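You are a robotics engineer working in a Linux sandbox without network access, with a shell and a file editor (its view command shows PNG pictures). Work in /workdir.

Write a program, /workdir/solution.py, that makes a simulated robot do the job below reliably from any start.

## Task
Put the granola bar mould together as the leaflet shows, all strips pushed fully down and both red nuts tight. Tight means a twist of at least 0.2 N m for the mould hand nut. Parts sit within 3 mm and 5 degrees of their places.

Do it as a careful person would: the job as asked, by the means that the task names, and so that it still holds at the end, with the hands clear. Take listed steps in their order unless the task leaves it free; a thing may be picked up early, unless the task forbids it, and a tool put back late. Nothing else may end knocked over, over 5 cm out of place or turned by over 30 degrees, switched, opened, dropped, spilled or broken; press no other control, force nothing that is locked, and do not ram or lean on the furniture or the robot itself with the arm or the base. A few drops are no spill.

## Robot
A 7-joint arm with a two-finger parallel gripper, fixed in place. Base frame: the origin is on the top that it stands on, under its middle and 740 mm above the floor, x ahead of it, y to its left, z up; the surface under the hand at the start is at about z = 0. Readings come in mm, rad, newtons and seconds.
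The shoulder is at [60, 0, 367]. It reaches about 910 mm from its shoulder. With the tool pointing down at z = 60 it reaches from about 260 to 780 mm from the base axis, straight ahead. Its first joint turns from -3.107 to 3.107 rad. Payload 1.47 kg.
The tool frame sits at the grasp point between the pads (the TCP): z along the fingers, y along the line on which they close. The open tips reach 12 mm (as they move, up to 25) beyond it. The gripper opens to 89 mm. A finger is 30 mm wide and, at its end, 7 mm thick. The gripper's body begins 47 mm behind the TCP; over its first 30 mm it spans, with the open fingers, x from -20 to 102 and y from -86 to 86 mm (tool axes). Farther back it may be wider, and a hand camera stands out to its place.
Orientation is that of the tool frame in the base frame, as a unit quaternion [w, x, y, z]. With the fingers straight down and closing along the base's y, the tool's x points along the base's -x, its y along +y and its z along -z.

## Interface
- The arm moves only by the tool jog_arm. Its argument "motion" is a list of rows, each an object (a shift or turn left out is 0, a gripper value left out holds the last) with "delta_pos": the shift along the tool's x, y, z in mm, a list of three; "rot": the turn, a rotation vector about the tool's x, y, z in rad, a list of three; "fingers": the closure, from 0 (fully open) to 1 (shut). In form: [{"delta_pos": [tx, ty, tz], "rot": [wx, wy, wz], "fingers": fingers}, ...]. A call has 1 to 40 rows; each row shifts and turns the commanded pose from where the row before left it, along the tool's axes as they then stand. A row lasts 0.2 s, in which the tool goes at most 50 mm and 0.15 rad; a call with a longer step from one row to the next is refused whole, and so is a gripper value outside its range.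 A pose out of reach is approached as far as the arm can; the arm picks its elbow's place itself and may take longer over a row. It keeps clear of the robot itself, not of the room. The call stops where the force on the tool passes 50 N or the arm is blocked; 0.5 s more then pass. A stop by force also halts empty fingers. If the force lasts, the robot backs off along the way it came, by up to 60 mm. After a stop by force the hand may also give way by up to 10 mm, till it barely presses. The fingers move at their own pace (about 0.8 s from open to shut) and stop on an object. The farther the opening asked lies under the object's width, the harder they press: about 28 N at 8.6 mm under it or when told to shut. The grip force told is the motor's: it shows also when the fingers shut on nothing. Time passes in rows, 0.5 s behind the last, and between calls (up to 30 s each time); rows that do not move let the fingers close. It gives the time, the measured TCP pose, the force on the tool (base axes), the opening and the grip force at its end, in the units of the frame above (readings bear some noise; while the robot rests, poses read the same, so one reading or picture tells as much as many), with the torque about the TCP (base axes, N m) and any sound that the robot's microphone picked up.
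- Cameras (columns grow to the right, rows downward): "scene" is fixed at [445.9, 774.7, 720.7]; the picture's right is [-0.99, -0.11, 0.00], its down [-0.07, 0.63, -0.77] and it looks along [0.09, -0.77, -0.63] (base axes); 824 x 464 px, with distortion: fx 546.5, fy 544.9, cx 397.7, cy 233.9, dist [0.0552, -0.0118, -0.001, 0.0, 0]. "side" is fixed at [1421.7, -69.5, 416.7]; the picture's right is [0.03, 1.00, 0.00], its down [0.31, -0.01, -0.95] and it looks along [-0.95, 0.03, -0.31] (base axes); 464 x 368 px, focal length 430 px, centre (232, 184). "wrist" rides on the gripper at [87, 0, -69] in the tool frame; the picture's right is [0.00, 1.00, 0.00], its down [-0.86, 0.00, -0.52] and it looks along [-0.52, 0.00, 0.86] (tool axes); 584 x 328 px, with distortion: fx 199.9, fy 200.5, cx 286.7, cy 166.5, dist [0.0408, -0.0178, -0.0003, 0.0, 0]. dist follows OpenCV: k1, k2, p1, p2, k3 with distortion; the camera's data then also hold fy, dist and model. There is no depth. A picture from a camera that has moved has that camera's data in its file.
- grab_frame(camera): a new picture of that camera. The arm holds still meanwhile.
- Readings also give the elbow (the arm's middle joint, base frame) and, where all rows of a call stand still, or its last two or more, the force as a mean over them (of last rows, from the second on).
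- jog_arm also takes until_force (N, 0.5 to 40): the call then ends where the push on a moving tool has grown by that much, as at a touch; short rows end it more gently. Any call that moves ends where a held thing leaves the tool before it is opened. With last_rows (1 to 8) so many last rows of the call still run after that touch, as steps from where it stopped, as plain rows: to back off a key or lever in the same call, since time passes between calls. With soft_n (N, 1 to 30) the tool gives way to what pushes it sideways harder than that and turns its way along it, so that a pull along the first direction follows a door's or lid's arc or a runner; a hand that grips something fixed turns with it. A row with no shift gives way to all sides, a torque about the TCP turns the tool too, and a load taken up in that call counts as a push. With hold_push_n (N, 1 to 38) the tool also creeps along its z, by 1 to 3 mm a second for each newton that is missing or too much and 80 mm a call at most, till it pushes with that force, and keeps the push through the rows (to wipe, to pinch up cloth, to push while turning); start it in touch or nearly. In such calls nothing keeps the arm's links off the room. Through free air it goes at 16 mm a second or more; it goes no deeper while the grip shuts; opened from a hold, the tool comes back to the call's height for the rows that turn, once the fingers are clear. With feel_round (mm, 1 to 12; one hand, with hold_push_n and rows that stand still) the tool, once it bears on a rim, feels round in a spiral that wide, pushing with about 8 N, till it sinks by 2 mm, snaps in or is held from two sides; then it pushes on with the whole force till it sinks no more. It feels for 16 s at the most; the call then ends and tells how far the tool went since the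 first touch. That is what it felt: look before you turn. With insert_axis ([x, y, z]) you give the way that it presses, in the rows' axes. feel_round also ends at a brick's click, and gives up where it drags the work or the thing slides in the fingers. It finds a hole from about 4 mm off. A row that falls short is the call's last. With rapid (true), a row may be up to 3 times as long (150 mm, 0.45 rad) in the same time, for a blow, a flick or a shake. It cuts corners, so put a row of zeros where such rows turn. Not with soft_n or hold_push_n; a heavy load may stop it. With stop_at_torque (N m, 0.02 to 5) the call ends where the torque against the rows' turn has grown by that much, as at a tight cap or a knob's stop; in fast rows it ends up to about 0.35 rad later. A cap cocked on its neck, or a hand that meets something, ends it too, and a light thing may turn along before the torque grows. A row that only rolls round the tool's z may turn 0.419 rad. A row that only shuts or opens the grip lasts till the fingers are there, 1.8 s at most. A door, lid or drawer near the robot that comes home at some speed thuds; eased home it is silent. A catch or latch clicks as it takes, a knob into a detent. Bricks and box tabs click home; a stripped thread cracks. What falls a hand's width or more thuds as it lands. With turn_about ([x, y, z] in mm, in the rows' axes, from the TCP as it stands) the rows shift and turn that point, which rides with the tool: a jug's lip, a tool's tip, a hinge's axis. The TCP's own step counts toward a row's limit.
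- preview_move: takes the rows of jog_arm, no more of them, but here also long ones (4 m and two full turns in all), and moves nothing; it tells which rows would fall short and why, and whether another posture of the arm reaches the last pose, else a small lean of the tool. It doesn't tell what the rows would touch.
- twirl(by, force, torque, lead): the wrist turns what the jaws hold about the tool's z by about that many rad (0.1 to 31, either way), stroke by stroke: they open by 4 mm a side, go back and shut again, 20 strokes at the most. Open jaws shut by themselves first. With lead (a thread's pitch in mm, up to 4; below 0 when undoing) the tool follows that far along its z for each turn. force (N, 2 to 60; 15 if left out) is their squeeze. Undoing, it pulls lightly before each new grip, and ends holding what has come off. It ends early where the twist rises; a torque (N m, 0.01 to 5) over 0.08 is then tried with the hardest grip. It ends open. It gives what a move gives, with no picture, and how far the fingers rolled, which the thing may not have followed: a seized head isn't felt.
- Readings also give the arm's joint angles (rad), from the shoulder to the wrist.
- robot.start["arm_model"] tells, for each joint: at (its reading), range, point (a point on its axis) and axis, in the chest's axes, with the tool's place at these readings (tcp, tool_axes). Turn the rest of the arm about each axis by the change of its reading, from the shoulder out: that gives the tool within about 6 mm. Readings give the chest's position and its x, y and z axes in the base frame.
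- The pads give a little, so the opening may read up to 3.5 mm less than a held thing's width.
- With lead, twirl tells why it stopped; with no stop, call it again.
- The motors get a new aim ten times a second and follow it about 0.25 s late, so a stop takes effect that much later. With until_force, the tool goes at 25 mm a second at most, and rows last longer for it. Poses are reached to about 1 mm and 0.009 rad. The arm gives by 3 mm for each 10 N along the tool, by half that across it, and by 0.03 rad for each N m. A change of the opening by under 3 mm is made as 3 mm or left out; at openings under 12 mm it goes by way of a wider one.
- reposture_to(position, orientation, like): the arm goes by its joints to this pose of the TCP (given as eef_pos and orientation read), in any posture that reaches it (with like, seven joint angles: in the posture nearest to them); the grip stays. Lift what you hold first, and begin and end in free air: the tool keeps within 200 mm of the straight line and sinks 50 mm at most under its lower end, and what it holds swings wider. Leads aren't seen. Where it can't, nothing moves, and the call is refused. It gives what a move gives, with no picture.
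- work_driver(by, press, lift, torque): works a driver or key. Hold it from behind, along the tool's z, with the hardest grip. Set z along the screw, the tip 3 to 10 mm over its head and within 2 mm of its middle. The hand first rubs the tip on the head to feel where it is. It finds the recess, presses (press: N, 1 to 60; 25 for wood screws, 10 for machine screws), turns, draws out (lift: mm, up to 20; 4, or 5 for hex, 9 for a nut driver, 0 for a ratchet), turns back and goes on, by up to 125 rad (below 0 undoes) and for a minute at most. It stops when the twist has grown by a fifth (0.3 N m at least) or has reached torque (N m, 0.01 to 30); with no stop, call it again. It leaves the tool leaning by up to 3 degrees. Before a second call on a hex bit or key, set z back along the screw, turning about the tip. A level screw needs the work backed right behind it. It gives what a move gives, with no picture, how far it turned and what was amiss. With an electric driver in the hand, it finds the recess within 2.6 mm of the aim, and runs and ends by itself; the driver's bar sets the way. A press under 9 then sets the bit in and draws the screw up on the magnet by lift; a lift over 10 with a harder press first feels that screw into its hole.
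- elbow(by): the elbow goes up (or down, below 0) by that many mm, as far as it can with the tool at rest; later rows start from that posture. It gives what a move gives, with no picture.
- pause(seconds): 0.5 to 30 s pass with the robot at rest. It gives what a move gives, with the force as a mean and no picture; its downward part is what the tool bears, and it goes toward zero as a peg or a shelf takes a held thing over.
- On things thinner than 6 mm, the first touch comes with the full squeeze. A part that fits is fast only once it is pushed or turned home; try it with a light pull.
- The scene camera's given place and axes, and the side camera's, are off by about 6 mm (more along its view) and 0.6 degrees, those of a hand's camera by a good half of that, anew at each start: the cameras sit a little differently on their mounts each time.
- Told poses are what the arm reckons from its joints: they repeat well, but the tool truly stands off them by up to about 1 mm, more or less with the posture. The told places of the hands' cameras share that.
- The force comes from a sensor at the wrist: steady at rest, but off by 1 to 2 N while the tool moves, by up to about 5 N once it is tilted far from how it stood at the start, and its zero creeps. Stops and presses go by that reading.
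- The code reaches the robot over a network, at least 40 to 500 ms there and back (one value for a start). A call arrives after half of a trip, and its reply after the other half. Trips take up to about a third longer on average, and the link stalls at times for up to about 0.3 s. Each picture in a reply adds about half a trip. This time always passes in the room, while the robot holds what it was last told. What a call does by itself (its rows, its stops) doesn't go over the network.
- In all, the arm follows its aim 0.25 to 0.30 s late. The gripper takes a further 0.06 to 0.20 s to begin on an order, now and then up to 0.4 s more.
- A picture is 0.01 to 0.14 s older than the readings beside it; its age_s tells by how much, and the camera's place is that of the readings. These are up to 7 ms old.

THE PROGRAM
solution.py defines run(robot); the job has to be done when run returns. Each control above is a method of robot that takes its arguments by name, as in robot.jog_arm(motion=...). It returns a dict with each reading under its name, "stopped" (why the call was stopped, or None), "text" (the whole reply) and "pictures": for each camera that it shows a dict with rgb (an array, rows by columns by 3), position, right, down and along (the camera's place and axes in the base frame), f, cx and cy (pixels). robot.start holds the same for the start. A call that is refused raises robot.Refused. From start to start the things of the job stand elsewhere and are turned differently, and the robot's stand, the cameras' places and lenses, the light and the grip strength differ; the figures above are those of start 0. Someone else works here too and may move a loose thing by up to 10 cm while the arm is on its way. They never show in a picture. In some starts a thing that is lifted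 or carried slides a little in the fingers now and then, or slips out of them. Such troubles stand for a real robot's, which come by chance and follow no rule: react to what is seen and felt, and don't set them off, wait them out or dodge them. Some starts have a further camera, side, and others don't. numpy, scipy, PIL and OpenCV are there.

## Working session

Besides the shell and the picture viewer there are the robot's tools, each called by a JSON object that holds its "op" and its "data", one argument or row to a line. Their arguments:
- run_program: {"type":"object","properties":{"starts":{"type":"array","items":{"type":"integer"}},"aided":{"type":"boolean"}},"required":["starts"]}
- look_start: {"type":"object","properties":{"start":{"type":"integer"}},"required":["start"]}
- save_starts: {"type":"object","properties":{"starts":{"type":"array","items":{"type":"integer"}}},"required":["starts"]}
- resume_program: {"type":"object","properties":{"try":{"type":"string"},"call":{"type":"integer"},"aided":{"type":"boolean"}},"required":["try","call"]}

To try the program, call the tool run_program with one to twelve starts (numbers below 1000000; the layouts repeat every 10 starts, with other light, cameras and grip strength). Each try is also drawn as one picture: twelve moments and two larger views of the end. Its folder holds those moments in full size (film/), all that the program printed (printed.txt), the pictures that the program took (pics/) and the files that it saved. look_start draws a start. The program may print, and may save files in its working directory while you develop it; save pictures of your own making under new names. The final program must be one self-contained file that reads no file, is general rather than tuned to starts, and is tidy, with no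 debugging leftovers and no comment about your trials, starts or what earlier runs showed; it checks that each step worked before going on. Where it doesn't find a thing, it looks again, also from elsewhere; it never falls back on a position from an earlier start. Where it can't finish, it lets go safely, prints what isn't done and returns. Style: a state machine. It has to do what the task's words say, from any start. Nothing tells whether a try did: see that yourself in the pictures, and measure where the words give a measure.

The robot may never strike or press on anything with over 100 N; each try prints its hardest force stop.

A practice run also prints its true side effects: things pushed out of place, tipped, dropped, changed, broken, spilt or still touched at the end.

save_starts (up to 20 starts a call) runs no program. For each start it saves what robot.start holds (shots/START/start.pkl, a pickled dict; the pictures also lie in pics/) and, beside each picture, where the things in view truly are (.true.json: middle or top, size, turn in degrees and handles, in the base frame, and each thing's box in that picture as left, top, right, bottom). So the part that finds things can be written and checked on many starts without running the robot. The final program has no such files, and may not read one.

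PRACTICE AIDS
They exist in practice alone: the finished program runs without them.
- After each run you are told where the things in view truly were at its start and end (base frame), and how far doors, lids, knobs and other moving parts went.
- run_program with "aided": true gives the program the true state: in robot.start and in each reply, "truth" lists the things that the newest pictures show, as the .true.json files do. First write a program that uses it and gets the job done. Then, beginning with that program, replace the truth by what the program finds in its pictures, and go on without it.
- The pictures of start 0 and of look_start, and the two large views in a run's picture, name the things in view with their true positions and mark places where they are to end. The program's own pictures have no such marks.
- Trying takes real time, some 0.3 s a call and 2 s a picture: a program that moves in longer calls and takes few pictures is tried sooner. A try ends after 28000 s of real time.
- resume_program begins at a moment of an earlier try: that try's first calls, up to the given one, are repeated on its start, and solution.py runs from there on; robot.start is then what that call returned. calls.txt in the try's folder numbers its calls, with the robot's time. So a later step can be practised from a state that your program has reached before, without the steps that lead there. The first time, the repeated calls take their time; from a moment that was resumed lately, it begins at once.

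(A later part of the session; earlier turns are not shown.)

{"op": "run_program", "data": {
  "starts": [22,23,24,26,28,29,30,31]
}}

```text
start 22: the program ran to its end; ended at 991 s after 607 calls; force stops 0; side effects: none; picture: runs/023_start22/film.png
truly, at the start (base frame, mm): end wall middle [769.0, -154.0, 19.0], turned 140.0 degrees; bar divider middle [749.0, -178.0, 19.0], turned 140.0 degrees; end wall middle [729.0, -201.0, 19.0], turned 140.0 degrees; bar divider middle [708.0, -225.0, 19.0], turned 140.0 degrees; bar divider middle [688.0, -249.0, 19.0], turned 140.0 degrees; bar divider middle [668.0, -272.0, 19.0], turned 140.0 degrees; long rail middle [648.0, -296.0, 22.0], turned 140.0 degrees; long rail middle [628.0, -319.0, 22.0], turned 140.0 degrees; long rail middle [608.0, -343.0, 22.0], turned 140.0 degrees; pressing plate middle [306.0, 165.0, 21.0], turned 123.0 degrees; clamp bar middle [205.0, 118.0, 20.0], turned 123.0 degrees; mould hand nut middle [412.0, 181.0, 14.0], turned 123.0 degrees; mould hand nut middle [363.0, 257.0, 14.0], turned 123.0 degrees; bar mould fittings tray middle [281.0, 167.0, 8.0], turned 123.0 degrees
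truly, at the end (base frame, mm): end wall middle [403.0, -14.0, 37.0], turned -135.0 degrees; bar divider middle [498.0, -108.0, 37.0], turned -135.0 degrees; end wall middle [522.0, -133.0, 37.0], turned -135.0 degrees; bar divider middle [475.0, -85.0, 37.0], turned -135.0 degrees; bar divider middle [451.0, -62.0, 37.0], turned -135.0 degrees; bar divider middle [428.0, -39.0, 37.0], turned -135.0 degrees; long rail middle [499.0, -37.0, 34.0], turned 135.0 degrees; long rail middle [426.0, -110.0, 34.0], turned 135.0 degrees; long rail middle [463.0, -73.0, 34.0], turned 135.0 degrees; pressing plate middle [464.0, -74.0, 62.0], turned 135.0 degrees; clamp bar middle [462.0, -74.0, 83.0], turned 135.0 degrees; mould hand nut middle [540.0, -151.0, 97.0], turned 106.0 degrees; mould hand nut middle [386.0, 3.0, 97.0], turned 128.0 degrees; bar mould slab middle [463.0, -74.0, 53.0], turned 135.0 degrees; bar mould leaflet middle [289.0, -258.0, 133.0], turned 134.0 degrees; bar mould fittings tray middle [281.0, 167.0, 8.0], turned 123.0 degrees
AIM: the arm fell short of its aim (None)
nut turned with 0.47 N m
nut turned with 0.49 N m
nut turned with 0.46 N m
the mould is put together

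start 23: the program ran to its end; ended at 923 s after 487 calls; force stops 0; side effects: pressed on wally- with the arm or base; picture: runs/023_start23/film.png
truly, at the start (base frame, mm): end wall middle [797.0, -187.0, 19.0], turned 133.0 degrees; bar divider middle [774.0, -208.0, 19.0], turned 133.0 degrees; end wall middle [751.0, -229.0, 19.0], turned 133.0 degrees; bar divider middle [729.0, -250.0, 19.0], turned 133.0 degrees; bar divider middle [706.0, -271.0, 19.0], turned 133.0 degrees; bar divider middle [683.0, -293.0, 19.0], turned 133.0 degrees; long rail middle [660.0, -314.0, 22.0], turned 133.0 degrees; long rail middle [638.0, -335.0, 22.0], turned 133.0 degrees; long rail middle [615.0, -356.0, 22.0], turned 133.0 degrees; pressing plate middle [295.0, 159.0, 21.0], turned 134.0 degrees; clamp bar middle [205.0, 94.0, 20.0], turned 134.0 degrees; mould hand nut middle [396.0, 195.0, 14.0], turned 134.0 degrees; mould hand nut middle [334.0, 259.0, 14.0], turned 134.0 degrees; bar mould fittings tray middle [270.0, 156.0, 8.0], turned 134.0 degrees; bar mould slab middle [463.0, -74.0, 53.0], turned 135.0 degrees
truly, at the end (base frame, mm): end wall middle [523.0, -134.0, 37.0], turned -135.0 degrees; bar divider middle [452.0, -63.0, 37.0], turned -135.0 degrees; end wall middle [405.0, -15.0, 37.0], turned -135.0 degrees; bar divider middle [476.0, -86.0, 37.0], turned -135.0 degrees; bar divider middle [429.0, -40.0, 37.0], turned -135.0 degrees; bar divider middle [656.0, -298.0, 14.0], turned 133.0 degrees; long rail middle [464.0, -75.0, 34.0], turned 135.0 degrees; long rail middle [427.0, -111.0, 34.0], turned 135.0 degrees; long rail middle [501.0, -38.0, 34.0], turned 135.0 degrees; pressing plate middle [295.0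, 159.0, 21.0], turned 134.0 degrees; clamp bar middle [205.0, 94.0, 20.0], turned 134.0 degrees; mould hand nut middle [396.0, 195.0, 14.0], turned 134.0 degrees; mould hand nut middle [334.0, 259.0, 14.0], turned 134.0 degrees; bar mould slab middle [463.0, -74.0, 53.0], turned 135.0 degrees; bar mould leaflet middle [306.0, -295.0, 133.0], turned 130.0 degrees; bar mould fittings tray middle [270.0, 156.0, 8.0], turned 134.0 degrees
end wall: slipped out of the fingers in GRASP
divider: slipped out of the fingers in CARRY
AIM: the divider is no longer where it was seen
GRASP: the fingers met something over the divider
SEEK: the arm fell short of its aim (stopped in row 2: the arm was blocked (upper arm on something outside); the commanded pose is now the measured one)
AIM: the divider is no longer where it was seen
GRASP: the fingers did not shut on the divider
AIM: the divider is no longer where it was seen
AIM: the divider is no longer where it was seen
SEAT: the divider found no rest beside its seat
not done: divider, pressing plate, clamp bar, nut, nut

start 24: the program ran to its end; ended at 1079 s after 618 calls; force stops 0; side effects: none; picture: runs/023_start24/film.png
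truly, at the start (base frame, mm): end wall middle [779.0, -160.0, 19.0], turned 137.0 degrees; bar divider middle [758.0, -183.0, 19.0], turned 137.0 degrees; end wall middle [736.0, -205.0, 19.0], turned 137.0 degrees; bar divider middle [715.0, -228.0, 19.0], turned 137.0 degrees; bar divider middle [694.0, -250.0, 19.0], turned 137.0 degrees; bar divider middle [673.0, -273.0, 19.0], turned 137.0 degrees; long rail middle [651.0, -296.0, 22.0], turned 137.0 degrees; long rail middle [630.0, -318.0, 22.0], turned 137.0 degrees; long rail middle [609.0, -341.0, 22.0], turned 137.0 degrees; pressing plate middle [303.0, 154.0, 21.0], turned 137.0 degrees; clamp bar middle [216.0, 85.0, 20.0], turned 137.0 degrees; mould hand nut middle [403.0, 195.0, 14.0], turned 137.0 degrees; mould hand nut middle [337.0, 257.0, 14.0], turned 137.0 degrees; bar mould fittings tray middle [278.0, 150.0, 8.0], turned 137.0 degrees
truly, at the end (base frame, mm): end wall middle [522.0, -133.0, 37.0], turned -135.0 degrees; bar divider middle [497.0, -109.0, 37.0], turned -135.0 degrees; end wall middle [403.0, -14.0, 37.0], turned -135.0 degrees; bar divider middle [451.0, -62.0, 37.0], turned -135.0 degrees; bar divider middle [474.0, -85.0, 37.0], turned -135.0 degrees; bar divider middle [428.0, -39.0, 37.0], turned -135.0 degrees; long rail middle [463.0, -74.0, 34.0], turned 135.0 degrees; long rail middle [499.0, -37.0, 34.0], turned 135.0 degrees; long rail middle [426.0, -111.0, 34.0], turned 135.0 degrees; pressing plate middle [463.0, -74.0, 62.0], turned 135.0 degrees; clamp bar middle [463.0, -73.0, 83.0], turned 135.0 degrees; mould hand nut middle [386.0, 3.0, 97.0], turned 172.0 degrees; mould hand nut middle [540.0, -151.0, 97.0], turned 123.0 degrees; bar mould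 slab middle [463.0, -74.0, 53.0], turned 135.0 degrees; bar mould fittings tray middle [278.0, 146.0, 8.0], turned 136.0 degrees; bar mould leaflet middle [303.0, -283.0, 133.0], turned 133.0 degrees
AIM: the arm fell short of its aim (None)
nut turned with 0.41 N m
nut turned with 0.45 N m
nut turned with 0.45 N m
the mould is put together

start 26: the program ran to its end; ended at 1149 s after 651 calls; force stops 1, the hardest at 50 N; side effects: none; picture: runs/023_start26/film.png
truly, at the start (base frame, mm): end wall middle [783.0, -182.0, 19.0], turned 129.0 degrees; bar divider middle [758.0, -202.0, 19.0], turned 129.0 degrees; end wall middle [734.0, -221.0, 19.0], turned 129.0 degrees; bar divider middle [710.0, -241.0, 19.0], turned 129.0 degrees; bar divider middle [686.0, -260.0, 19.0], turned 129.0 degrees; bar divider middle [662.0, -280.0, 19.0], turned 129.0 degrees; long rail middle [638.0, -299.0, 22.0], turned 129.0 degrees; long rail middle [614.0, -319.0, 22.0], turned 129.0 degrees; long rail middle [590.0, -338.0, 22.0], turned 129.0 degrees; pressing plate middle [297.0, 158.0, 21.0], turned 141.0 degrees; clamp bar middle [217.0, 82.0, 20.0], turned 141.0 degrees; mould hand nut middle [394.0, 207.0, 14.0], turned 141.0 degrees; mould hand nut middle [324.0, 263.0, 14.0], turned 141.0 degrees; bar mould slab middle [463.0, -74.0, 53.0], turned 135.0 degrees; bar mould fittings tray middle [273.0, 152.0, 8.0], turned 141.0 degrees; bar mould leaflet middle [305.0, -273.0, 133.0], turned 135.0 degrees
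truly, at the end (base frame, mm): end wall middle [522.0, -133.0, 37.0], turned -135.0 degrees; bar divider middle [450.0, -62.0, 37.0], turned -135.0 degrees; end wall middle [403.0, -14.0, 37.0], turned -135.0 degrees; bar divider middle [427.0, -39.0, 37.0], turned -135.0 degrees; bar divider middle [497.0, -108.0, 37.0], turned -135.0 degrees; bar divider middle [474.0, -85.0, 37.0], turned -135.0 degrees; long rail middle [426.0, -111.0, 34.0], turned 135.0 degrees; long rail middle [462.0, -74.0, 34.0], turned 135.0 degrees; long rail middle [499.0, -37.0, 34.0], turned 135.0 degrees; pressing plate middle [462.0, -75.0, 62.0], turned 135.0 degrees; clamp bar middle [463.0, -75.0, 83.0], turned 135.0 degrees; mould hand nut middle [385.0, 3.0, 97.0], turned 127.0 degrees; mould hand nut middle [539.0, -151.0, 97.0], turned 131.0 degrees; bar mould slab middle [462.0, -74.0, 53.0], turned 135.0 degrees; bar mould fittings tray middle [273.0, 152.0, 8.0], turned 141.0 degrees; bar mould leaflet middle [305.0, -273.0, 133.0], turned 135.0 degrees
CHECK: the arm fell short of its aim (None)
AIM: the clamp bar is no longer where it was seen
nut turned with 0.43 N m
nut turned with 0.41 N m
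nut turned with 0.46 N m
the mould is put together

start 28: the program ran to its end; ended at 972 s after 587 calls; force stops 0; side effects: none; picture: runs/023_start28/film.png
truly, at the start (base frame, mm): end wall middle [767.0, -172.0, 19.0], turned 135.0 degrees; bar divider middle [745.0, -194.0, 19.0], turned 135.0 degrees; end wall middle [723.0, -216.0, 19.0], turned 135.0 degrees; bar divider middle [701.0, -238.0, 19.0], turned 135.0 degrees; bar divider middle [679.0, -259.0, 19.0], turned 135.0 degrees; bar divider middle [657.0, -281.0, 19.0], turned 135.0 degrees; long rail middle [635.0, -303.0, 22.0], turned 135.0 degrees; long rail middle [613.0, -325.0, 22.0], turned 135.0 degrees; long rail middle [591.0, -347.0, 22.0], turned 135.0 degrees; pressing plate middle [305.0, 199.0, 21.0], turned 140.0 degrees; clamp bar middle [222.0, 125.0, 20.0], turned 140.0 degrees; mould hand nut middle [403.0, 244.0, 14.0], turned 140.0 degrees; mould hand nut middle [334.0, 303.0, 14.0], turned 140.0 degrees; bar mould fittings tray middle [281.0, 193.0, 8.0], turned 140.0 degrees; bar mould slab middle [463.0, -74.0, 53.0], turned 135.0 degrees
truly, at the end (base frame, mm): end wall middle [522.0, -133.0, 37.0], turned -134.0 degrees; bar divider middle [498.0, -108.0, 37.0], turned -134.0 degrees; end wall middle [403.0, -15.0, 37.0], turned -134.0 degrees; bar divider middle [474.0, -86.0, 37.0], turned -134.0 degrees; bar divider middle [451.0, -63.0, 37.0], turned -134.0 degrees; bar divider middle [428.0, -39.0, 37.0], turned -135.0 degrees; long rail middle [499.0, -37.0, 34.0], turned 135.0 degrees; long rail middle [463.0, -74.0, 34.0], turned 135.0 degrees; long rail middle [427.0, -111.0, 34.0], turned 135.0 degrees; pressing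 plate middle [463.0, -75.0, 62.0], turned 135.0 degrees; clamp bar middle [463.0, -75.0, 83.0], turned 135.0 degrees; mould hand nut middle [540.0, -151.0, 97.0], turned 128.0 degrees; mould hand nut middle [385.0, 2.0, 97.0], turned 126.0 degrees; bar mould slab middle [463.0, -74.0, 53.0], turned 135.0 degrees; bar mould leaflet middle [264.0, -249.0, 133.0], turned 133.0 degrees; bar mould fittings tray middle [281.0, 193.0, 8.0], turned 140.0 degrees
nut turned with 0.42 N m
nut turned with 0.43 N m
nut turned with 0.49 N m
the mould is put together

start 29: the program ran to its end; ended at 1071 s after 619 calls; force stops 0; side effects: none; picture: runs/023_start29/film.png
truly, at the start (base frame, mm): end wall middle [782.0, -180.0, 19.0], turned 141.0 degrees; bar divider middle [763.0, -204.0, 19.0], turned 141.0 degrees; end wall middle [743.0, -228.0, 19.0], turned 141.0 degrees; bar divider middle [723.0, -252.0, 19.0], turned 141.0 degrees; bar divider middle [704.0, -276.0, 19.0], turned 141.0 degrees; bar divider middle [684.0, -300.0, 19.0], turned 141.0 degrees; long rail middle [664.0, -324.0, 22.0], turned 141.0 degrees; long rail middle [645.0, -348.0, 22.0], turned 141.0 degrees; long rail middle [625.0, -372.0, 22.0], turned 141.0 degrees; pressing plate middle [296.0, 163.0, 21.0], turned 133.0 degrees; clamp bar middle [205.0, 99.0, 20.0], turned 133.0 degrees; mould hand nut middle [399.0, 196.0, 14.0], turned 133.0 degrees; mould hand nut middle [338.0, 262.0, 14.0], turned 133.0 degrees; bar mould leaflet middle [279.0, -252.0, 133.0], turned 135.0 degrees; bar mould slab middle [463.0, -74.0, 53.0], turned 135.0 degrees
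truly, at the end (base frame, mm): end wall middle [404.0, -15.0, 37.0], turned -135.0 degrees; bar divider middle [498.0, -109.0, 37.0], turned -135.0 degrees; end wall middle [523.0, -134.0, 37.0], turned -135.0 degrees; bar divider middle [475.0, -86.0, 37.0], turned -135.0 degrees; bar divider middle [452.0, -62.0, 37.0], turned -135.0 degrees; bar divider middle [428.0, -39.0, 37.0], turned -135.0 degrees; long rail middle [500.0, -37.0, 34.0], turned 135.0 degrees; long rail middle [427.0, -111.0, 34.0], turned 135.0 degrees; long rail middle [463.0, -74.0, 34.0], turned 135.0 degrees; pressing plate middle [464.0, -75.0, 62.0], turned 135.0 degrees; clamp bar middle [463.0, -75.0, 83.0], turned 135.0 degrees; mould hand nut middle [386.0, 3.0, 97.0], turned 166.0 degrees; mould hand nut middle [540.0, -151.0, 97.0], turned 114.0 degrees; bar mould slab middle [463.0, -74.0, 53.0], turned 135.0 degrees; bar mould leaflet middle [279.0, -252.0, 133.0], turned 135.0 degrees; bar mould fittings tray middle [271.0, 156.0, 8.0], turned 132.0 degrees
GRASP: the fingers did not shut on the nut
nut turned with 0.42 N m
nut turned with 0.47 N m
nut turned with 0.42 N m
the mould is put together

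start 30: the program ran to its end; ended at 1089 s after 613 calls; force stops 0; side effects: none; picture: runs/023_start30/film.png
truly, at the start (base frame, mm): end wall middle [779.0, -174.0, 19.0], turned 132.0 degrees; bar divider middle [756.0, -195.0, 19.0], turned 132.0 degrees; end wall middle [733.0, -216.0, 19.0], turned 132.0 degrees; bar divider middle [710.0, -236.0, 19.0], turned 132.0 degrees; bar divider middle [687.0, -257.0, 19.0], turned 132.0 degrees; bar divider middle [664.0, -278.0, 19.0], turned 132.0 degrees; long rail middle [641.0, -299.0, 22.0], turned 132.0 degrees; long rail middle [618.0, -319.0, 22.0], turned 132.0 degrees; long rail middle [595.0, -340.0, 22.0], turned 132.0 degrees; pressing plate middle [307.0, 192.0, 21.0], turned 140.0 degrees; clamp bar middle [225.0, 117.0, 20.0], turned 140.0 degrees; mould hand nut middle [404.0, 239.0, 14.0], turned 140.0 degrees; mould hand nut middle [335.0, 296.0, 14.0], turned 140.0 degrees; bar mould slab middle [463.0, -74.0, 53.0], turned 135.0 degrees; bar mould leaflet middle [283.0, -246.0, 133.0], turned 137.0 degrees; bar mould parts tray middle [687.0, -257.0, 7.0], turned 132.0 degrees
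truly, at the end (base frame, mm): end wall middle [522.0, -133.0, 37.0], turned -135.0 degrees; bar divider middle [498.0, -109.0, 37.0], turned -135.0 degrees; end wall middle [403.0, -14.0, 37.0], turned -135.0 degrees; bar divider middle [474.0, -86.0, 37.0], turned -135.0 degrees; bar divider middle [451.0, -63.0, 37.0], turned -135.0 degrees; bar divider middle [428.0, -39.0, 37.0], turned -135.0 degrees; long rail middle [499.0, -37.0, 34.0], turned 135.0 degrees; long rail middle [426.0, -111.0, 34.0], turned 135.0 degrees; long rail middle [463.0, -74.0, 34.0], turned 135.0 degrees; pressing plate middle [463.0, -74.0, 62.0], turned 135.0 degrees; clamp bar middle [462.0, -75.0, 83.0], turned 135.0 degrees; mould hand nut middle [386.0, 3.0, 97.0], turned 178.0 degrees; mould hand nut middle [540.0, -151.0, 97.0], turned 124.0 degrees; bar mould slab middle [463.0, -74.0, 53.0], turned 135.0 degrees; bar mould leaflet middle [283.0, -246.0, 133.0], turned 137.0 degrees; bar mould fittings tray middle [283.0, 186.0, 8.0], turned 140.0 degrees
GRASP: the fingers did not shut on the nut
nut turned with 0.41 N m
nut turned with 0.53 N m
nut turned with 0.45 N m
the mould is put together

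start 31: the program ran to its end; ended at 1036 s after 605 calls; force stops 0; side effects: none; picture: runs/023_start31/film.png
truly, at the start (base frame, mm): end wall middle [796.0, -198.0, 19.0], turned 130.0 degrees; bar divider middle [772.0, -218.0, 19.0], turned 130.0 degrees; end wall middle [748.0, -237.0, 19.0], turned 130.0 degrees; bar divider middle [724.0, -257.0, 19.0], turned 130.0 degrees; bar divider middle [700.0, -277.0, 19.0], turned 130.0 degrees; bar divider middle [676.0, -297.0, 19.0], turned 130.0 degrees; long rail middle [652.0, -316.0, 22.0], turned 130.0 degrees; long rail middle [628.0, -336.0, 22.0], turned 130.0 degrees; long rail middle [605.0, -356.0, 22.0], turned 130.0 degrees; pressing plate middle [301.0, 189.0, 21.0], turned 138.0 degrees; clamp bar middle [216.0, 118.0, 20.0], turned 138.0 degrees; mould hand nut middle [400.0, 231.0, 14.0], turned 138.0 degrees; mould hand nut middle [334.0, 292.0, 14.0], turned 138.0 degrees; bar mould fittings tray middle [277.0, 184.0, 8.0], turned 138.0 degrees; bar mould slab middle [463.0, -74.0, 53.0], turned 135.0 degrees
truly, at the end (base frame, mm): end wall middle [523.0, -134.0, 37.0], turned -135.0 degrees; bar divider middle [498.0, -109.0, 37.0], turned -135.0 degrees; end wall middle [404.0, -15.0, 37.0], turned -135.0 degrees; bar divider middle [475.0, -86.0, 37.0], turned -135.0 degrees; bar divider middle [451.0, -62.0, 37.0], turned -135.0 degrees; bar divider middle [428.0, -39.0, 37.0], turned -135.0 degrees; long rail middle [500.0, -38.0, 34.0], turned 135.0 degrees; long rail middle [427.0, -111.0, 34.0], turned 135.0 degrees; long rail middle [463.0, -74.0, 34.0], turned 135.0 degrees; pressing plate middle [463.0, -74.0, 62.0], turned 135.0 degrees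; clamp bar middle [463.0, -74.0, 83.0], turned 135.0 degrees; mould hand nut middle [540.0, -151.0, 97.0], turned 124.0 degrees; mould hand nut middle [386.0, 3.0, 97.0], turned 122.0 degrees; bar mould slab middle [463.0, -74.0, 53.0], turned 135.0 degrees; bar mould fittings tray middle [277.0, 184.0, 8.0], turned 138.0 degrees; bar mould leaflet middle [295.0, -279.0, 133.0], turned 134.0 degrees
nut turned with 0.49 N m
nut turned with 0.47 N m
nut turned with 0.41 N m
the mould is put together
```

```bash
cd /workdir; cat mk.sh; wc -l src/*.py dev/*.py; cat src/a_head.py src/b_vision.py
```

```text
#!/bin/bash
# mk.sh [dev [extra.py]]
cd /workdir; cat src/a_head.py src/b_vision.py src/c_parts.py src/d_arm.py src/e_job.py > solution.py
if [ "$1" = dev ]; then cat dev/wrap.py $2 >> solution.py; fi
python3 -c "import solution"
    63 src/a_head.py
   226 src/b_vision.py
    67 src/c_parts.py
   143 src/d_arm.py
   433 src/e_job.py
    13 dev/an1.py
    48 dev/base.py
    62 dev/base2.py
    34 dev/col.py
     6 dev/ds.py
    31 dev/e1.py
    33 dev/e10.py
    86 dev/e11.py
    22 dev/e12.py
    27 dev/e13.py
   103 dev/e14.py
    50 dev/e2.py
    49 dev/e3.py
    34 dev/e4.py
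    24 dev/e5.py
    25 dev/e6.py
    31 dev/e7.py
    31 dev/e8.py
    24 dev/e9.py
    43 dev/fit1.py
    61 dev/geo.py
    10 dev/lib.py
    17 dev/mont.py
     5 dev/sh.py
   946 dev/sol_v1.py
    15 dev/t1.py
    21 dev/t2.py
    20 dev/t3.py
    23 dev/t4.py
    21 dev/t5.py
     7 dev/t6.py
    45 dev/wrap.py
    16 dev/x1.py
  2915 total
"""Puts the granola bar mould together: rails, end walls, dividers, plate, clamp bar, nuts.

Lengths are in mm and headings in degrees. A pose is [x, y, z, heading] of a level face's middle.
The slab's own axes are u (along its grooves) and v (across them).
"""
import itertools
import math
from dataclasses import dataclass
from enum import Enum, auto

import cv2
import numpy as np
from scipy.spatial.transform import Rotation


# ---------------------------------------------------------------- geometry

def vec(*values):
    return np.array(values, float)


UP = vec(0, 0, 1)


def turn(rotvec):
    return Rotation.from_rotvec(rotvec).as_matrix()


def rotvec(matrix):
    return Rotation.from_matrix(matrix).as_rotvec()


def about_z(heading):
    return turn(UP * math.radians(heading))


def wrap(angle, period=360):
    return (angle + period / 2) % period - period / 2


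def azimuth(point):
    return math.degrees(math.atan2(point[1], point[0]))


def apart(a, b):
    """Distance in the plane of the table."""
    return math.hypot(a[0] - b[0], a[1] - b[1])


def at_height(point, z):
    return vec(point[0], point[1], z)


def on(pose, u=0.0, v=0.0, w=0.0):
    """The base-frame place of a point given in a pose's own axes."""
    return pose[:3] + about_z(pose[3]) @ vec(u, v, w)


def hand_axes(heading, pitch=0.0, roll=0.0):
    """Fingers down, the camera's side towards the heading; pitch leans the tips that way."""
    return (about_z(heading) @ np.diag([1.0, -1.0, -1.0]) @ turn([0, math.radians(pitch), 0])
            @ turn([math.radians(roll), 0, 0]))


# ---------------------------------------------------------------- vision

@dataclass(frozen=True)
class Colour:
    """Channel weights under which a thing outshines what is round it, and its range of hues."""
    weights: tuple
    red: tuple      # log(R / G)
    blue: tuple     # log(B / G)

    def fits(self, rgb):
        red, blue = np.log((rgb[[0, 2]] + 3) / (rgb[1] + 3))
        return self.red[0] < red < self.red[1] and self.blue[0] < blue < self.blue[1]


WHITE = Colour((1.0, -0.3, 0.3), (-0.16, 0.12), (-0.2, 0.16))
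MARBLE = Colour((2.2, -1.7, 0.5), (-0.14, 0.12), (-0.2, 0.16))
STEEL = Colour((0.4, 0.4, 0.2), (-0.14, 0.14), (-0.25, 0.14))
GREEN = Colour((-0.9, 1.3, -0.1), (-2.0, -0.25), (-1.5, -0.05))
YELLOW = Colour((0.7, 0.5, -0.8), (-0.06, 0.5), (-4.0, -0.15))
WOOD = Colour((1.3, 0.0, -0.8), (0.02, 0.34), (-0.65, -0.14))
RED = Colour((1.4, -0.9, -0.3), (0.45, 3.0), (-0.6, 0.4))


def rectangle(length, width, u=0.0, v=0.0, sign=1):
    """Edges as (axis of the normal, place on it, from, to, outward sign); sign -1 is a hollow."""
    return ([(1, v + s * width / 2, u - length / 2, u + length / 2, s * sign) for s in (-1, 1)]
            + [(0, u + s * length / 2, v - width / 2, v + width / 2, s * sign) for s in (-1, 1)])


class Face:
    """The outline of a level face, as edges to search for and as points to fit."""

    def __init__(self, colour, length, width, marks=(), details=(), disc=False):
        self.colour, self.length, self.width, self.disc = colour, length, width, disc
        self.edges = rectangle(length, width) + list(marks)
        rows = []
        if disc:
            self.edges = [(axis, place, -5, 5, sign) for axis, place, _, _, sign in self.edges]
            for k in range(32):
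                normal = about_z((k + 0.5) * 360 / 32)[:, 0]
                rows.append([*normal * width / 2, *normal, k // 8])
        else:
            for side, (axis, place, low, high, sign) in enumerate(self.edges + list(details)):
                count = max(3, round((high - low) / 4))
                for along in np.linspace(low + 1.5, high - 1.5, count):
                    point, normal = np.zeros(3), np.zeros(3)
                    point[axis], point[1 - axis], normal[axis] = place, along, sign
                    rows.append([*point, *normal, side])
        rows = np.array(rows)
        self.points, self.normals, self.sides = rows[:, :3], rows[:, 3:6], rows[:, 6].astype(int)
        self.inside = self.points[self.sides < 4] - self.normals[self.sides < 4] * min(width / 2, 4)

    @staticmethod
    def placed(points, pose):
        return points @ about_z(pose[3]).T + pose[:3]


class View:
    """A hand-camera picture.

    mount corrects the told camera by a shift and a turn in its own axes. screens are boxes that
    hide what lies behind them, each as the pose of its top, its length, width and height.
    """

    def __init__(self, picture, mount, screens=()):
        self.picture, self.mount, self.screens = picture, mount, screens
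        self.rgb = np.asarray(picture['rgb'], np.float32)
        axes = np.array([picture['right'], picture['down'], picture['along']], float).T
        self.axes = Rotation.from_matrix(axes).as_matrix()
        self.place = np.array(picture['position'], float)

    def project(self, points, mount=None):
        mount = self.mount if mount is None else mount
        pic = self.picture
        local = ((points - self.place) @ self.axes - mount[:3]) @ turn(mount[3:6])
        depth = np.maximum(local[..., 2], 1e-3)
        x, y = np.clip(local[..., 0] / depth, -2, 2), np.clip(local[..., 1] / depth, -2, 2)
        k1, k2, p1, p2 = pic.get('dist', (0, 0, 0, 0))[:4]
        r2 = np.minimum(x * x + y * y, 3.2)
        gain = 1 + k1 * r2 + k2 * r2 * r2
        column = x * gain + 2 * p1 * x * y + p2 * (r2 + 2 * x * x)
        row = y * gain + 2 * p2 * x * y + p1 * (r2 + 2 * y * y)
        return np.stack([pic['f'] * column + pic['cx'], pic.get('fy', pic['f']) * row + pic['cy']], -1)

    def shows(self, pixels, margin=2):
        size = vec(*self.rgb.shape[1::-1]) - 1
        return ((pixels > margin) & (pixels < size - margin)).all(-1)

    def hides(self, points):
        hidden = np.zeros(len(points), bool)
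        for pose, length, width, height in self.screens:
            local = (points - pose[:3]) @ about_z(pose[3])
            ray = (self.place - points) @ about_z(pose[3]) + 1e-9
            low = (vec(-length / 2, -width / 2, -height) - local) / ray
            high = (vec(length / 2, width / 2, 0) - local) / ray
            hidden |= np.maximum(np.minimum(low, high).max(1), 0) < np.maximum(low, high).min(1)
        return hidden

    def sample(self, pixels):
        pixels = pixels.astype(np.float32)
        return cv2.remap(self.rgb, pixels[..., 0], pixels[..., 1], cv2.INTER_LINEAR,
                         borderMode=cv2.BORDER_REPLICATE)

    def colour_of(self, face, pose):
        pixels = self.project(face.placed(face.inside, pose))
        pixels = pixels[self.shows(pixels)]
        return np.median(self.sample(pixels[None])[0], 0) if len(pixels) else np.zeros(3)

    def edge_points(self, face, pose, reach):
        """Seeks the edge within reach pixels of each outline point: place, normal, whether seen."""
        points = face.placed(face.points, pose)
        normals = face.normals @ about_z(pose[3]).T
        pixels = self.project(points)
        along = self.project(points + np.cross(normals, UP) * 0.5) - pixels
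        along /= np.linalg.norm(along, axis=1, keepdims=True) + 1e-9
        across = along[:, ::-1] * vec(-1, 1)
        across *= np.sign(((self.project(points + normals * 0.5) - pixels) * across).sum(1))[:, None]
        steps = np.arange(-reach - 1.75, reach + 1.76, 0.25)
        line = pixels[:, None] + steps[None, :, None] * across[:, None]
        rgb = np.mean([self.sample(line + k * along[:, None]) for k in (-0.8, 0, 0.8)], 0)
        level = rgb @ vec(*face.colour.weights)
        fall, steps = level[:, :-6] - level[:, 6:], steps[3:-3]
        best = (fall * np.exp(-0.5 * (steps / reach) ** 2))[:, 4:-4].argmax(1) + 4
        index = np.arange(len(best))
        near = best[:, None] + np.arange(-4, 5)
        strength = fall[index, best]
        weight = np.maximum(fall[index[:, None], near] - 0.5 * strength[:, None], 0) + 1e-9
        shift = (weight * steps[near]).sum(1) / weight.sum(1)
        seen = self.shows(pixels) & ~self.hides(points) & (strength > 3 + 0.035 * rgb[index, best + 3].max(1))
        return pixels + shift[:, None] * across, across, seen

    def search(self, face, z, centre, radius, count=8, least=0.42):
        """Rough poses of the face at height z, from a top view of the picture turned step by step."""
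        cell = 2.0
        half = int((radius + math.hypot(face.length, face.width) / 2 + 10) / cell)
        span = np.arange(-half, half + 1) * cell
        x, y = np.meshgrid(span + centre[0], span + centre[1])
        pixels = self.project(np.stack([x, y, np.full_like(x, z)], -1))
        level = cv2.GaussianBlur(self.sample(pixels) @ np.float32(face.colour.weights), (0, 0), 0.6)
        level[~self.shows(pixels, 0)] = np.nan
        size, inner = level.shape, int(radius / cell)
        best, headings = np.zeros((2 * inner + 1,) * 2, np.float32), np.zeros((2 * inner + 1,) * 2)
        pieces = []
        for axis, place, low, high, sign in face.edges:
            cuts = [low, high]
            if high - low > 60:
                cuts[1:1] = np.linspace(low + 10, high - 10, math.ceil((high - low) / 70) + 1)
            pieces += [(axis, place, (a + b) / 2, b - a, sign) for a, b in zip(cuts, cuts[1:])]
        for heading in (0,) if face.disc else np.arange(0, 180, 2.0):
            turned = cv2.warpAffine(level, cv2.getRotationMatrix2D((half, half), heading, 1), size)
            falls = [np.nan_to_num(np.roll(turned, 1, axis) - np.roll(turned, -1, axis)) for axis in (1, 0)]
            falls = [fall / (np.abs(fall) + 20) for fall in falls]
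            means, scores = {}, []
            for axis, place, middle, length, sign in pieces:
                key = axis, max(1, round(length / cell) - 2) | 1
                if key not in means:
                    means[key] = cv2.blur(falls[axis], (key[1], 1) if axis else (1, key[1]))
                column, row = (middle, place) if axis else (place, middle)
                corner = (half + column / cell, half + row / cell)
                scores.append(sign * cv2.getRectSubPix(means[key], best.shape, corner))
            score = np.mean(scores, 0)
            score = cv2.warpAffine(score, cv2.getRotationMatrix2D((inner, inner), -heading, 1), best.shape)
            headings[score > best] = heading
            best = np.maximum(best, score)
        poses = []
        while len(poses) < count and best.max() > least:
            row, column = np.unravel_index(best.argmax(), best.shape)
            poses.append((vec(centre[0] + (column - inner) * cell, centre[1] + (row - inner) * cell,
                              z, headings[row, column]), float(best.max())))
            box = (float(column), float(row)), (1.6 * face.length / cell, (face.width + 20) / cell), poses[-1][0][3]
            cv2.fillConvexPoly(best, np.int32(np.round(cv2.boxPoints(box))), 0)
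        return poses


@dataclass
class Match:
    """A fitted face, with the share of each side's outline points that lie on an edge."""
    face: Face
    pose: np.ndarray
    support: np.ndarray
    mount: np.ndarray
    score: float = 0.0


def fit(views, face, pose, slack=1.5, reaches=(3, 2, 1.5), calibrate=False):
    """Fits the outline to the edges. slack is the doubt in the height; calibrate frees the mount."""
    start = np.concatenate([pose, [0.0], views[0].mount])
    doubt = vec(30, 30, slack, 0.01 if face.disc else 20, 0.5 if face.disc else 0.2, 5, 5, 5, 0.01, 0.01, 0.01)
    free = 11 if calibrate else 5
    state = start.copy()
    for reach in reaches:
        if calibrate:
            for view in views:
                view.mount = state[5:].copy()
        found = [view.edge_points(face, state[:4], reach) for view in views]
        seen = np.concatenate([item[2] for item in found])

        def misses(values):
            points = face.placed(face.points, values[:4])
            return np.concatenate([((edge - view.project(points, values[5:])) * across).sum(1) - values[4]
                                   for view, (edge, across, _) in zip(views, found)])

        miss = misses(state)
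        slopes = np.stack([(misses(state + nudge) - miss) * 100 for nudge in np.diag(doubt / 100)[:free]], 1)
        step = np.zeros(free)
        for scale in np.geomspace(reach, reach / 5, 8):
            weight = seen / (1 + ((miss + slopes @ step) / scale) ** 2) ** 2 / 0.5 ** 2
            step = -np.linalg.solve(slopes.T @ (slopes * weight[:, None]) + np.eye(free),
                                    slopes.T @ (weight * miss) + ((state - start) / doubt)[:free])
        state[:free] += step * doubt[:free]
    good = (seen & (np.abs(misses(state)) < 0.8)).reshape(len(views), -1).mean(0)
    return Match(face, state[:4], np.bincount(face.sides, good) / np.bincount(face.sides), state[5:])


def sightings(view, face, z, centre, radius, slack=1.5, least=0.42):
    """The places where the face shows in its own colour and with both long sides, best first."""
    matches = []
    for pose, score in view.search(face, z, centre, radius, least=least):
        match = fit([view], face, pose, slack)
        match.score = score
        if match.support[:2].min() > 0.25 and match.support[:2].mean() > 0.5:
            if face.colour.fits(view.colour_of(face, match.pose)):
                matches.append(match)
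    return matches
```

```bash
cd /workdir; cat src/c_parts.py src/d_arm.py
```

```text
# ---------------------------------------------------------------- the mould and its parts

SLAB_TOP = 22
TRAY_FLOOR = 4
GROOVES = (52, 0, -52)
WALL_SLOTS = (83.5, -83.5)
DIVIDER_SLOTS = (49.2, 16.4, -16.4, -49.2)
STUDS = (109, -109)
THREAD_PITCH = 1.25


def hollow(length, width, u=0.0, v=0.0):
    return rectangle(length, width, u, v, sign=-1)


SLAB = Face(MARBLE, 250, 150)
BARE_SLAB = Face(MARBLE, 250, 150, marks=[edge for v in GROOVES for edge in hollow(196, 6, v=v)[:2]],
                 details=[edge for v in GROOVES for edge in hollow(196, 6, v=v)[2:]])
RAIL_SLOTS = [(u, 9) for u in WALL_SLOTS] + [(u, 6) for u in DIVIDER_SLOTS]


@dataclass(frozen=True)
class Part:
    name: str
    face: Face          # the upper face that it is found by
    stored: float       # height of that face as the part stands on its tray
    seated: float       # and in the mould
    entry: float        # how far it sinks into the mould once it lines up
    thickness: float    # between the pads
    offset: float       # of the grip from the middle, towards the camera
    depth: float        # of the finger tips under the face
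    crosswise: bool = False
    crown: float = 0.0  # height of a handle over the face


RAIL = Part('long rail', Face(WHITE, 194, 5, marks=[e for u, w in RAIL_SLOTS for e in hollow(w, 5, u)[2:]]),
            stored=40, seated=52, entry=6, thickness=5, offset=0, depth=24)
# Cross strips are gripped where the fingers pass between two rails, and above the tray's pegs.
WALL = Part('end wall', Face(GREEN, 132, 8),
            stored=34, seated=52, entry=30, thickness=8, offset=-25, depth=18, crosswise=True)
DIVIDER = Part('divider', Face(YELLOW, 132, 5),
               stored=34, seated=52, entry=30, thickness=5, offset=-25, depth=18, crosswise=True)
PLATE = Part('pressing plate', Face(WOOD, 180, 120),
             stored=19, seated=60, entry=7, thickness=21, offset=0, depth=-2.5, crown=18)
BAR = Part('clamp bar', Face(STEEL, 242, 26, marks=[e for u in STUDS for e in hollow(9, 9, u)]),
           stored=24, seated=87, entry=27, thickness=26, offset=28, depth=15)
NUT = Part('nut', Face(RED, 26, 26, disc=True),
           stored=24, seated=114, entry=12, thickness=26, offset=0, depth=16, crosswise=True)
NUT_TIGHT = 107


@dataclass(frozen=True)
class Job:
    """A part, its seat on the slab, and a shift from the seat at which the part finds a level rest."""
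    part: Part
    u: float
    v: float
    rest: tuple


JOBS = ([Job(RAIL, 0, v, (0, -14 if v > 0 else 14)) for v in GROOVES]
        + [Job(WALL, u, 0, (-math.copysign(16, u), -10)) for u in WALL_SLOTS]
        + [Job(DIVIDER, u, 0, (12, -10)) for u in DIVIDER_SLOTS]
        + [Job(PLATE, 0, 0, (0, 14)), Job(BAR, 0, 0, (0, 9))]
        + [Job(NUT, u, 0, (9, 0)) for u in STUDS])


# ---------------------------------------------------------------- arm

TIP = 25            # from the TCP to the ends of nearly shut fingers
FULL_OPENING = 88.8
TRAVEL = 180        # TCP height at which a held part clears the slab's posts
SHOULDER = vec(60, 0, 367)


class Setback(Exception):
    """A step did not work."""


class Dropped(Exception):
    """The part has left the fingers."""


def lean_for(point):
    """The pitch that brings a far point within reach."""
    return float(np.clip((apart(point, SHOULDER) - 660) / 5, 0, 25))


def outward(heading, point):
    """Of a heading and its reverse, the one that keeps the camera away from the robot."""
    return azimuth(point) + wrap(heading - azimuth(point), 180)


class Arm:
    """Moves to base-frame poses. The rows are relative, so it keeps track of the pose aimed at."""

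    def __init__(self, robot):
        self.robot = robot
        self.held_width = None
        self.note(robot.start)
        self.rebase()

    def note(self, reply):
        w, x, y, z = reply['orientation']
        self.reply, self.stopped = reply, reply.get('stopped')
        self.place, self.axes = vec(*reply['eef_pos']), Rotation.from_quat([x, y, z, w]).as_matrix()
        self.width = reply['gripper_width']
        if self.held_width is not None and (self.width < self.held_width - 3 or 'left' in (self.stopped or '')):
            self.held_width = None
            self.rebase()
            raise Dropped()

    def rebase(self):
        self.aim, self.aim_axes = self.place.copy(), self.axes.copy()

    def command(self, name, **arguments):
        """A call after which the arm aims at where it stands."""
        self.note(getattr(self.robot, name)(**arguments))
        self.rebase()

    def glide(self, place, axes, step, settle=0, **options):
        """Runs a straight line of rows and tells whether it got through without a stop."""
        shift, swing = place - self.aim, rotvec(self.aim_axes.T @ axes)
        count = max(1, math.ceil(max(np.linalg.norm(shift) / step, np.linalg.norm(swing) / 0.14)))
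        rows = [{'delta_pos': ((self.aim_axes @ turn(swing * k / count)).T @ shift / count).tolist(),
                 'rot': (swing / count).tolist()} for k in range(count)] + [{}] * settle
        for first in range(0, len(rows), 40):
            self.note(self.robot.jog_arm(motion=rows[first:first + 40], **options))
            if self.stopped:
                self.rebase()
                return False
        # At rest in free air the reading tells more about the aim than the sum of many rows does.
        trust = 0.0
        if settle and np.linalg.norm(self.reply['ft_force']) < 6:
            trust = min(0.7, 0.2 + np.linalg.norm(shift) / 400 + np.linalg.norm(swing) / 3)
        self.aim = place + trust * (self.place - place)
        self.aim_axes = turn(trust * rotvec(self.axes @ axes.T)) @ axes
        return True

    def is_at(self, place, axes):
        return np.linalg.norm(self.place - place) < 6 and np.linalg.norm(rotvec(self.axes.T @ axes)) < 0.06

    def move(self, place, axes=None, step=40, settle=2):
        axes = self.aim_axes if axes is None else axes
        self.glide(place, axes, step, settle)
        if not self.is_at(place, axes):
            self.rebase()
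            raise Setback(f'the arm fell short of its aim ({self.stopped})')

    def rise(self, by, step=12):
        self.move(self.aim + UP * by, step=step, settle=0)

    def descend(self, z, force, step=1.5):
        """Goes straight down and tells whether something was touched before the height z."""
        return not self.glide(at_height(self.aim, z), self.aim_axes, step, until_force=force)

    def push(self, force, seconds):
        """Presses down, giving way sideways so that chamfers can lead."""
        self.command('jog_arm', motion=[{}] * round(seconds * 5), hold_push_n=force, soft_n=1.5)

    def roll(self, angle, step, lead=0.0, **options):
        """Turns about the tool's axis, following a thread's lead; tells whether that met a stop."""
        count, advance = max(1, math.ceil(abs(angle) / step)), lead * angle / math.tau
        row = {'rot': [0, 0, angle / count], 'delta_pos': [0, 0, advance / count]}
        self.note(self.robot.jog_arm(motion=[row] * count, **options))
        if self.stopped:
            self.rebase()
        else:
            self.aim = self.aim + self.aim_axes[:, 2] * advance
            self.aim_axes = self.aim_axes @ turn(UP * angle)
        return bool(self.stopped)

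    def fingers(self, opening):
        self.held_width = None
        self.note(self.robot.jog_arm(motion=[{'fingers': float(np.clip(1 - opening / FULL_OPENING, 0, 1))}]))

    def reposture(self, place, axes):
        """Goes to a pose by the joints, ending with the elbow up."""
        x, y, z, w = Rotation.from_matrix(axes).as_quat()
        like = [math.radians(azimuth(place)), 0.1, 0, 1.9, 0, 1.1,
                math.radians(wrap(azimuth(place) - azimuth(axes[:, 0])))]
        self.command('reposture_to', position=place.tolist(), orientation=[w, x, y, z], like=like)

    def lift_clear(self, z=TRAVEL):
        if self.aim[2] < z - 5:
            self.move(at_height(self.aim, z), step=30, settle=0)

    def travel(self, place, axes):
        """Goes up, across and down to a pose."""
        self.lift_clear()
        above = at_height(place, max(place[2], TRAVEL))
        try:
            if np.linalg.norm(rotvec(self.aim_axes.T @ axes)) > 2.4:
                middle = (self.aim + above) / 2
                self.move(middle, hand_axes(azimuth(middle)), settle=0)
            self.move(above, axes)
        except Setback:
            self.lift_clear(TRAVEL + 130)
            self.reposture(at_height(above, self.aim[2]), axes)
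            self.move(above, axes)
        self.keep_elbow_up()
        if np.linalg.norm(self.aim - place) > 2:
            self.move(place, axes)

    def keep_elbow_up(self):
        sideways = about_z(azimuth(self.place - SHOULDER))[:, 1]
        if abs((vec(*self.reply['elbow']) - SHOULDER) @ sideways) > 70:
            self.command('elbow', by=150)
```

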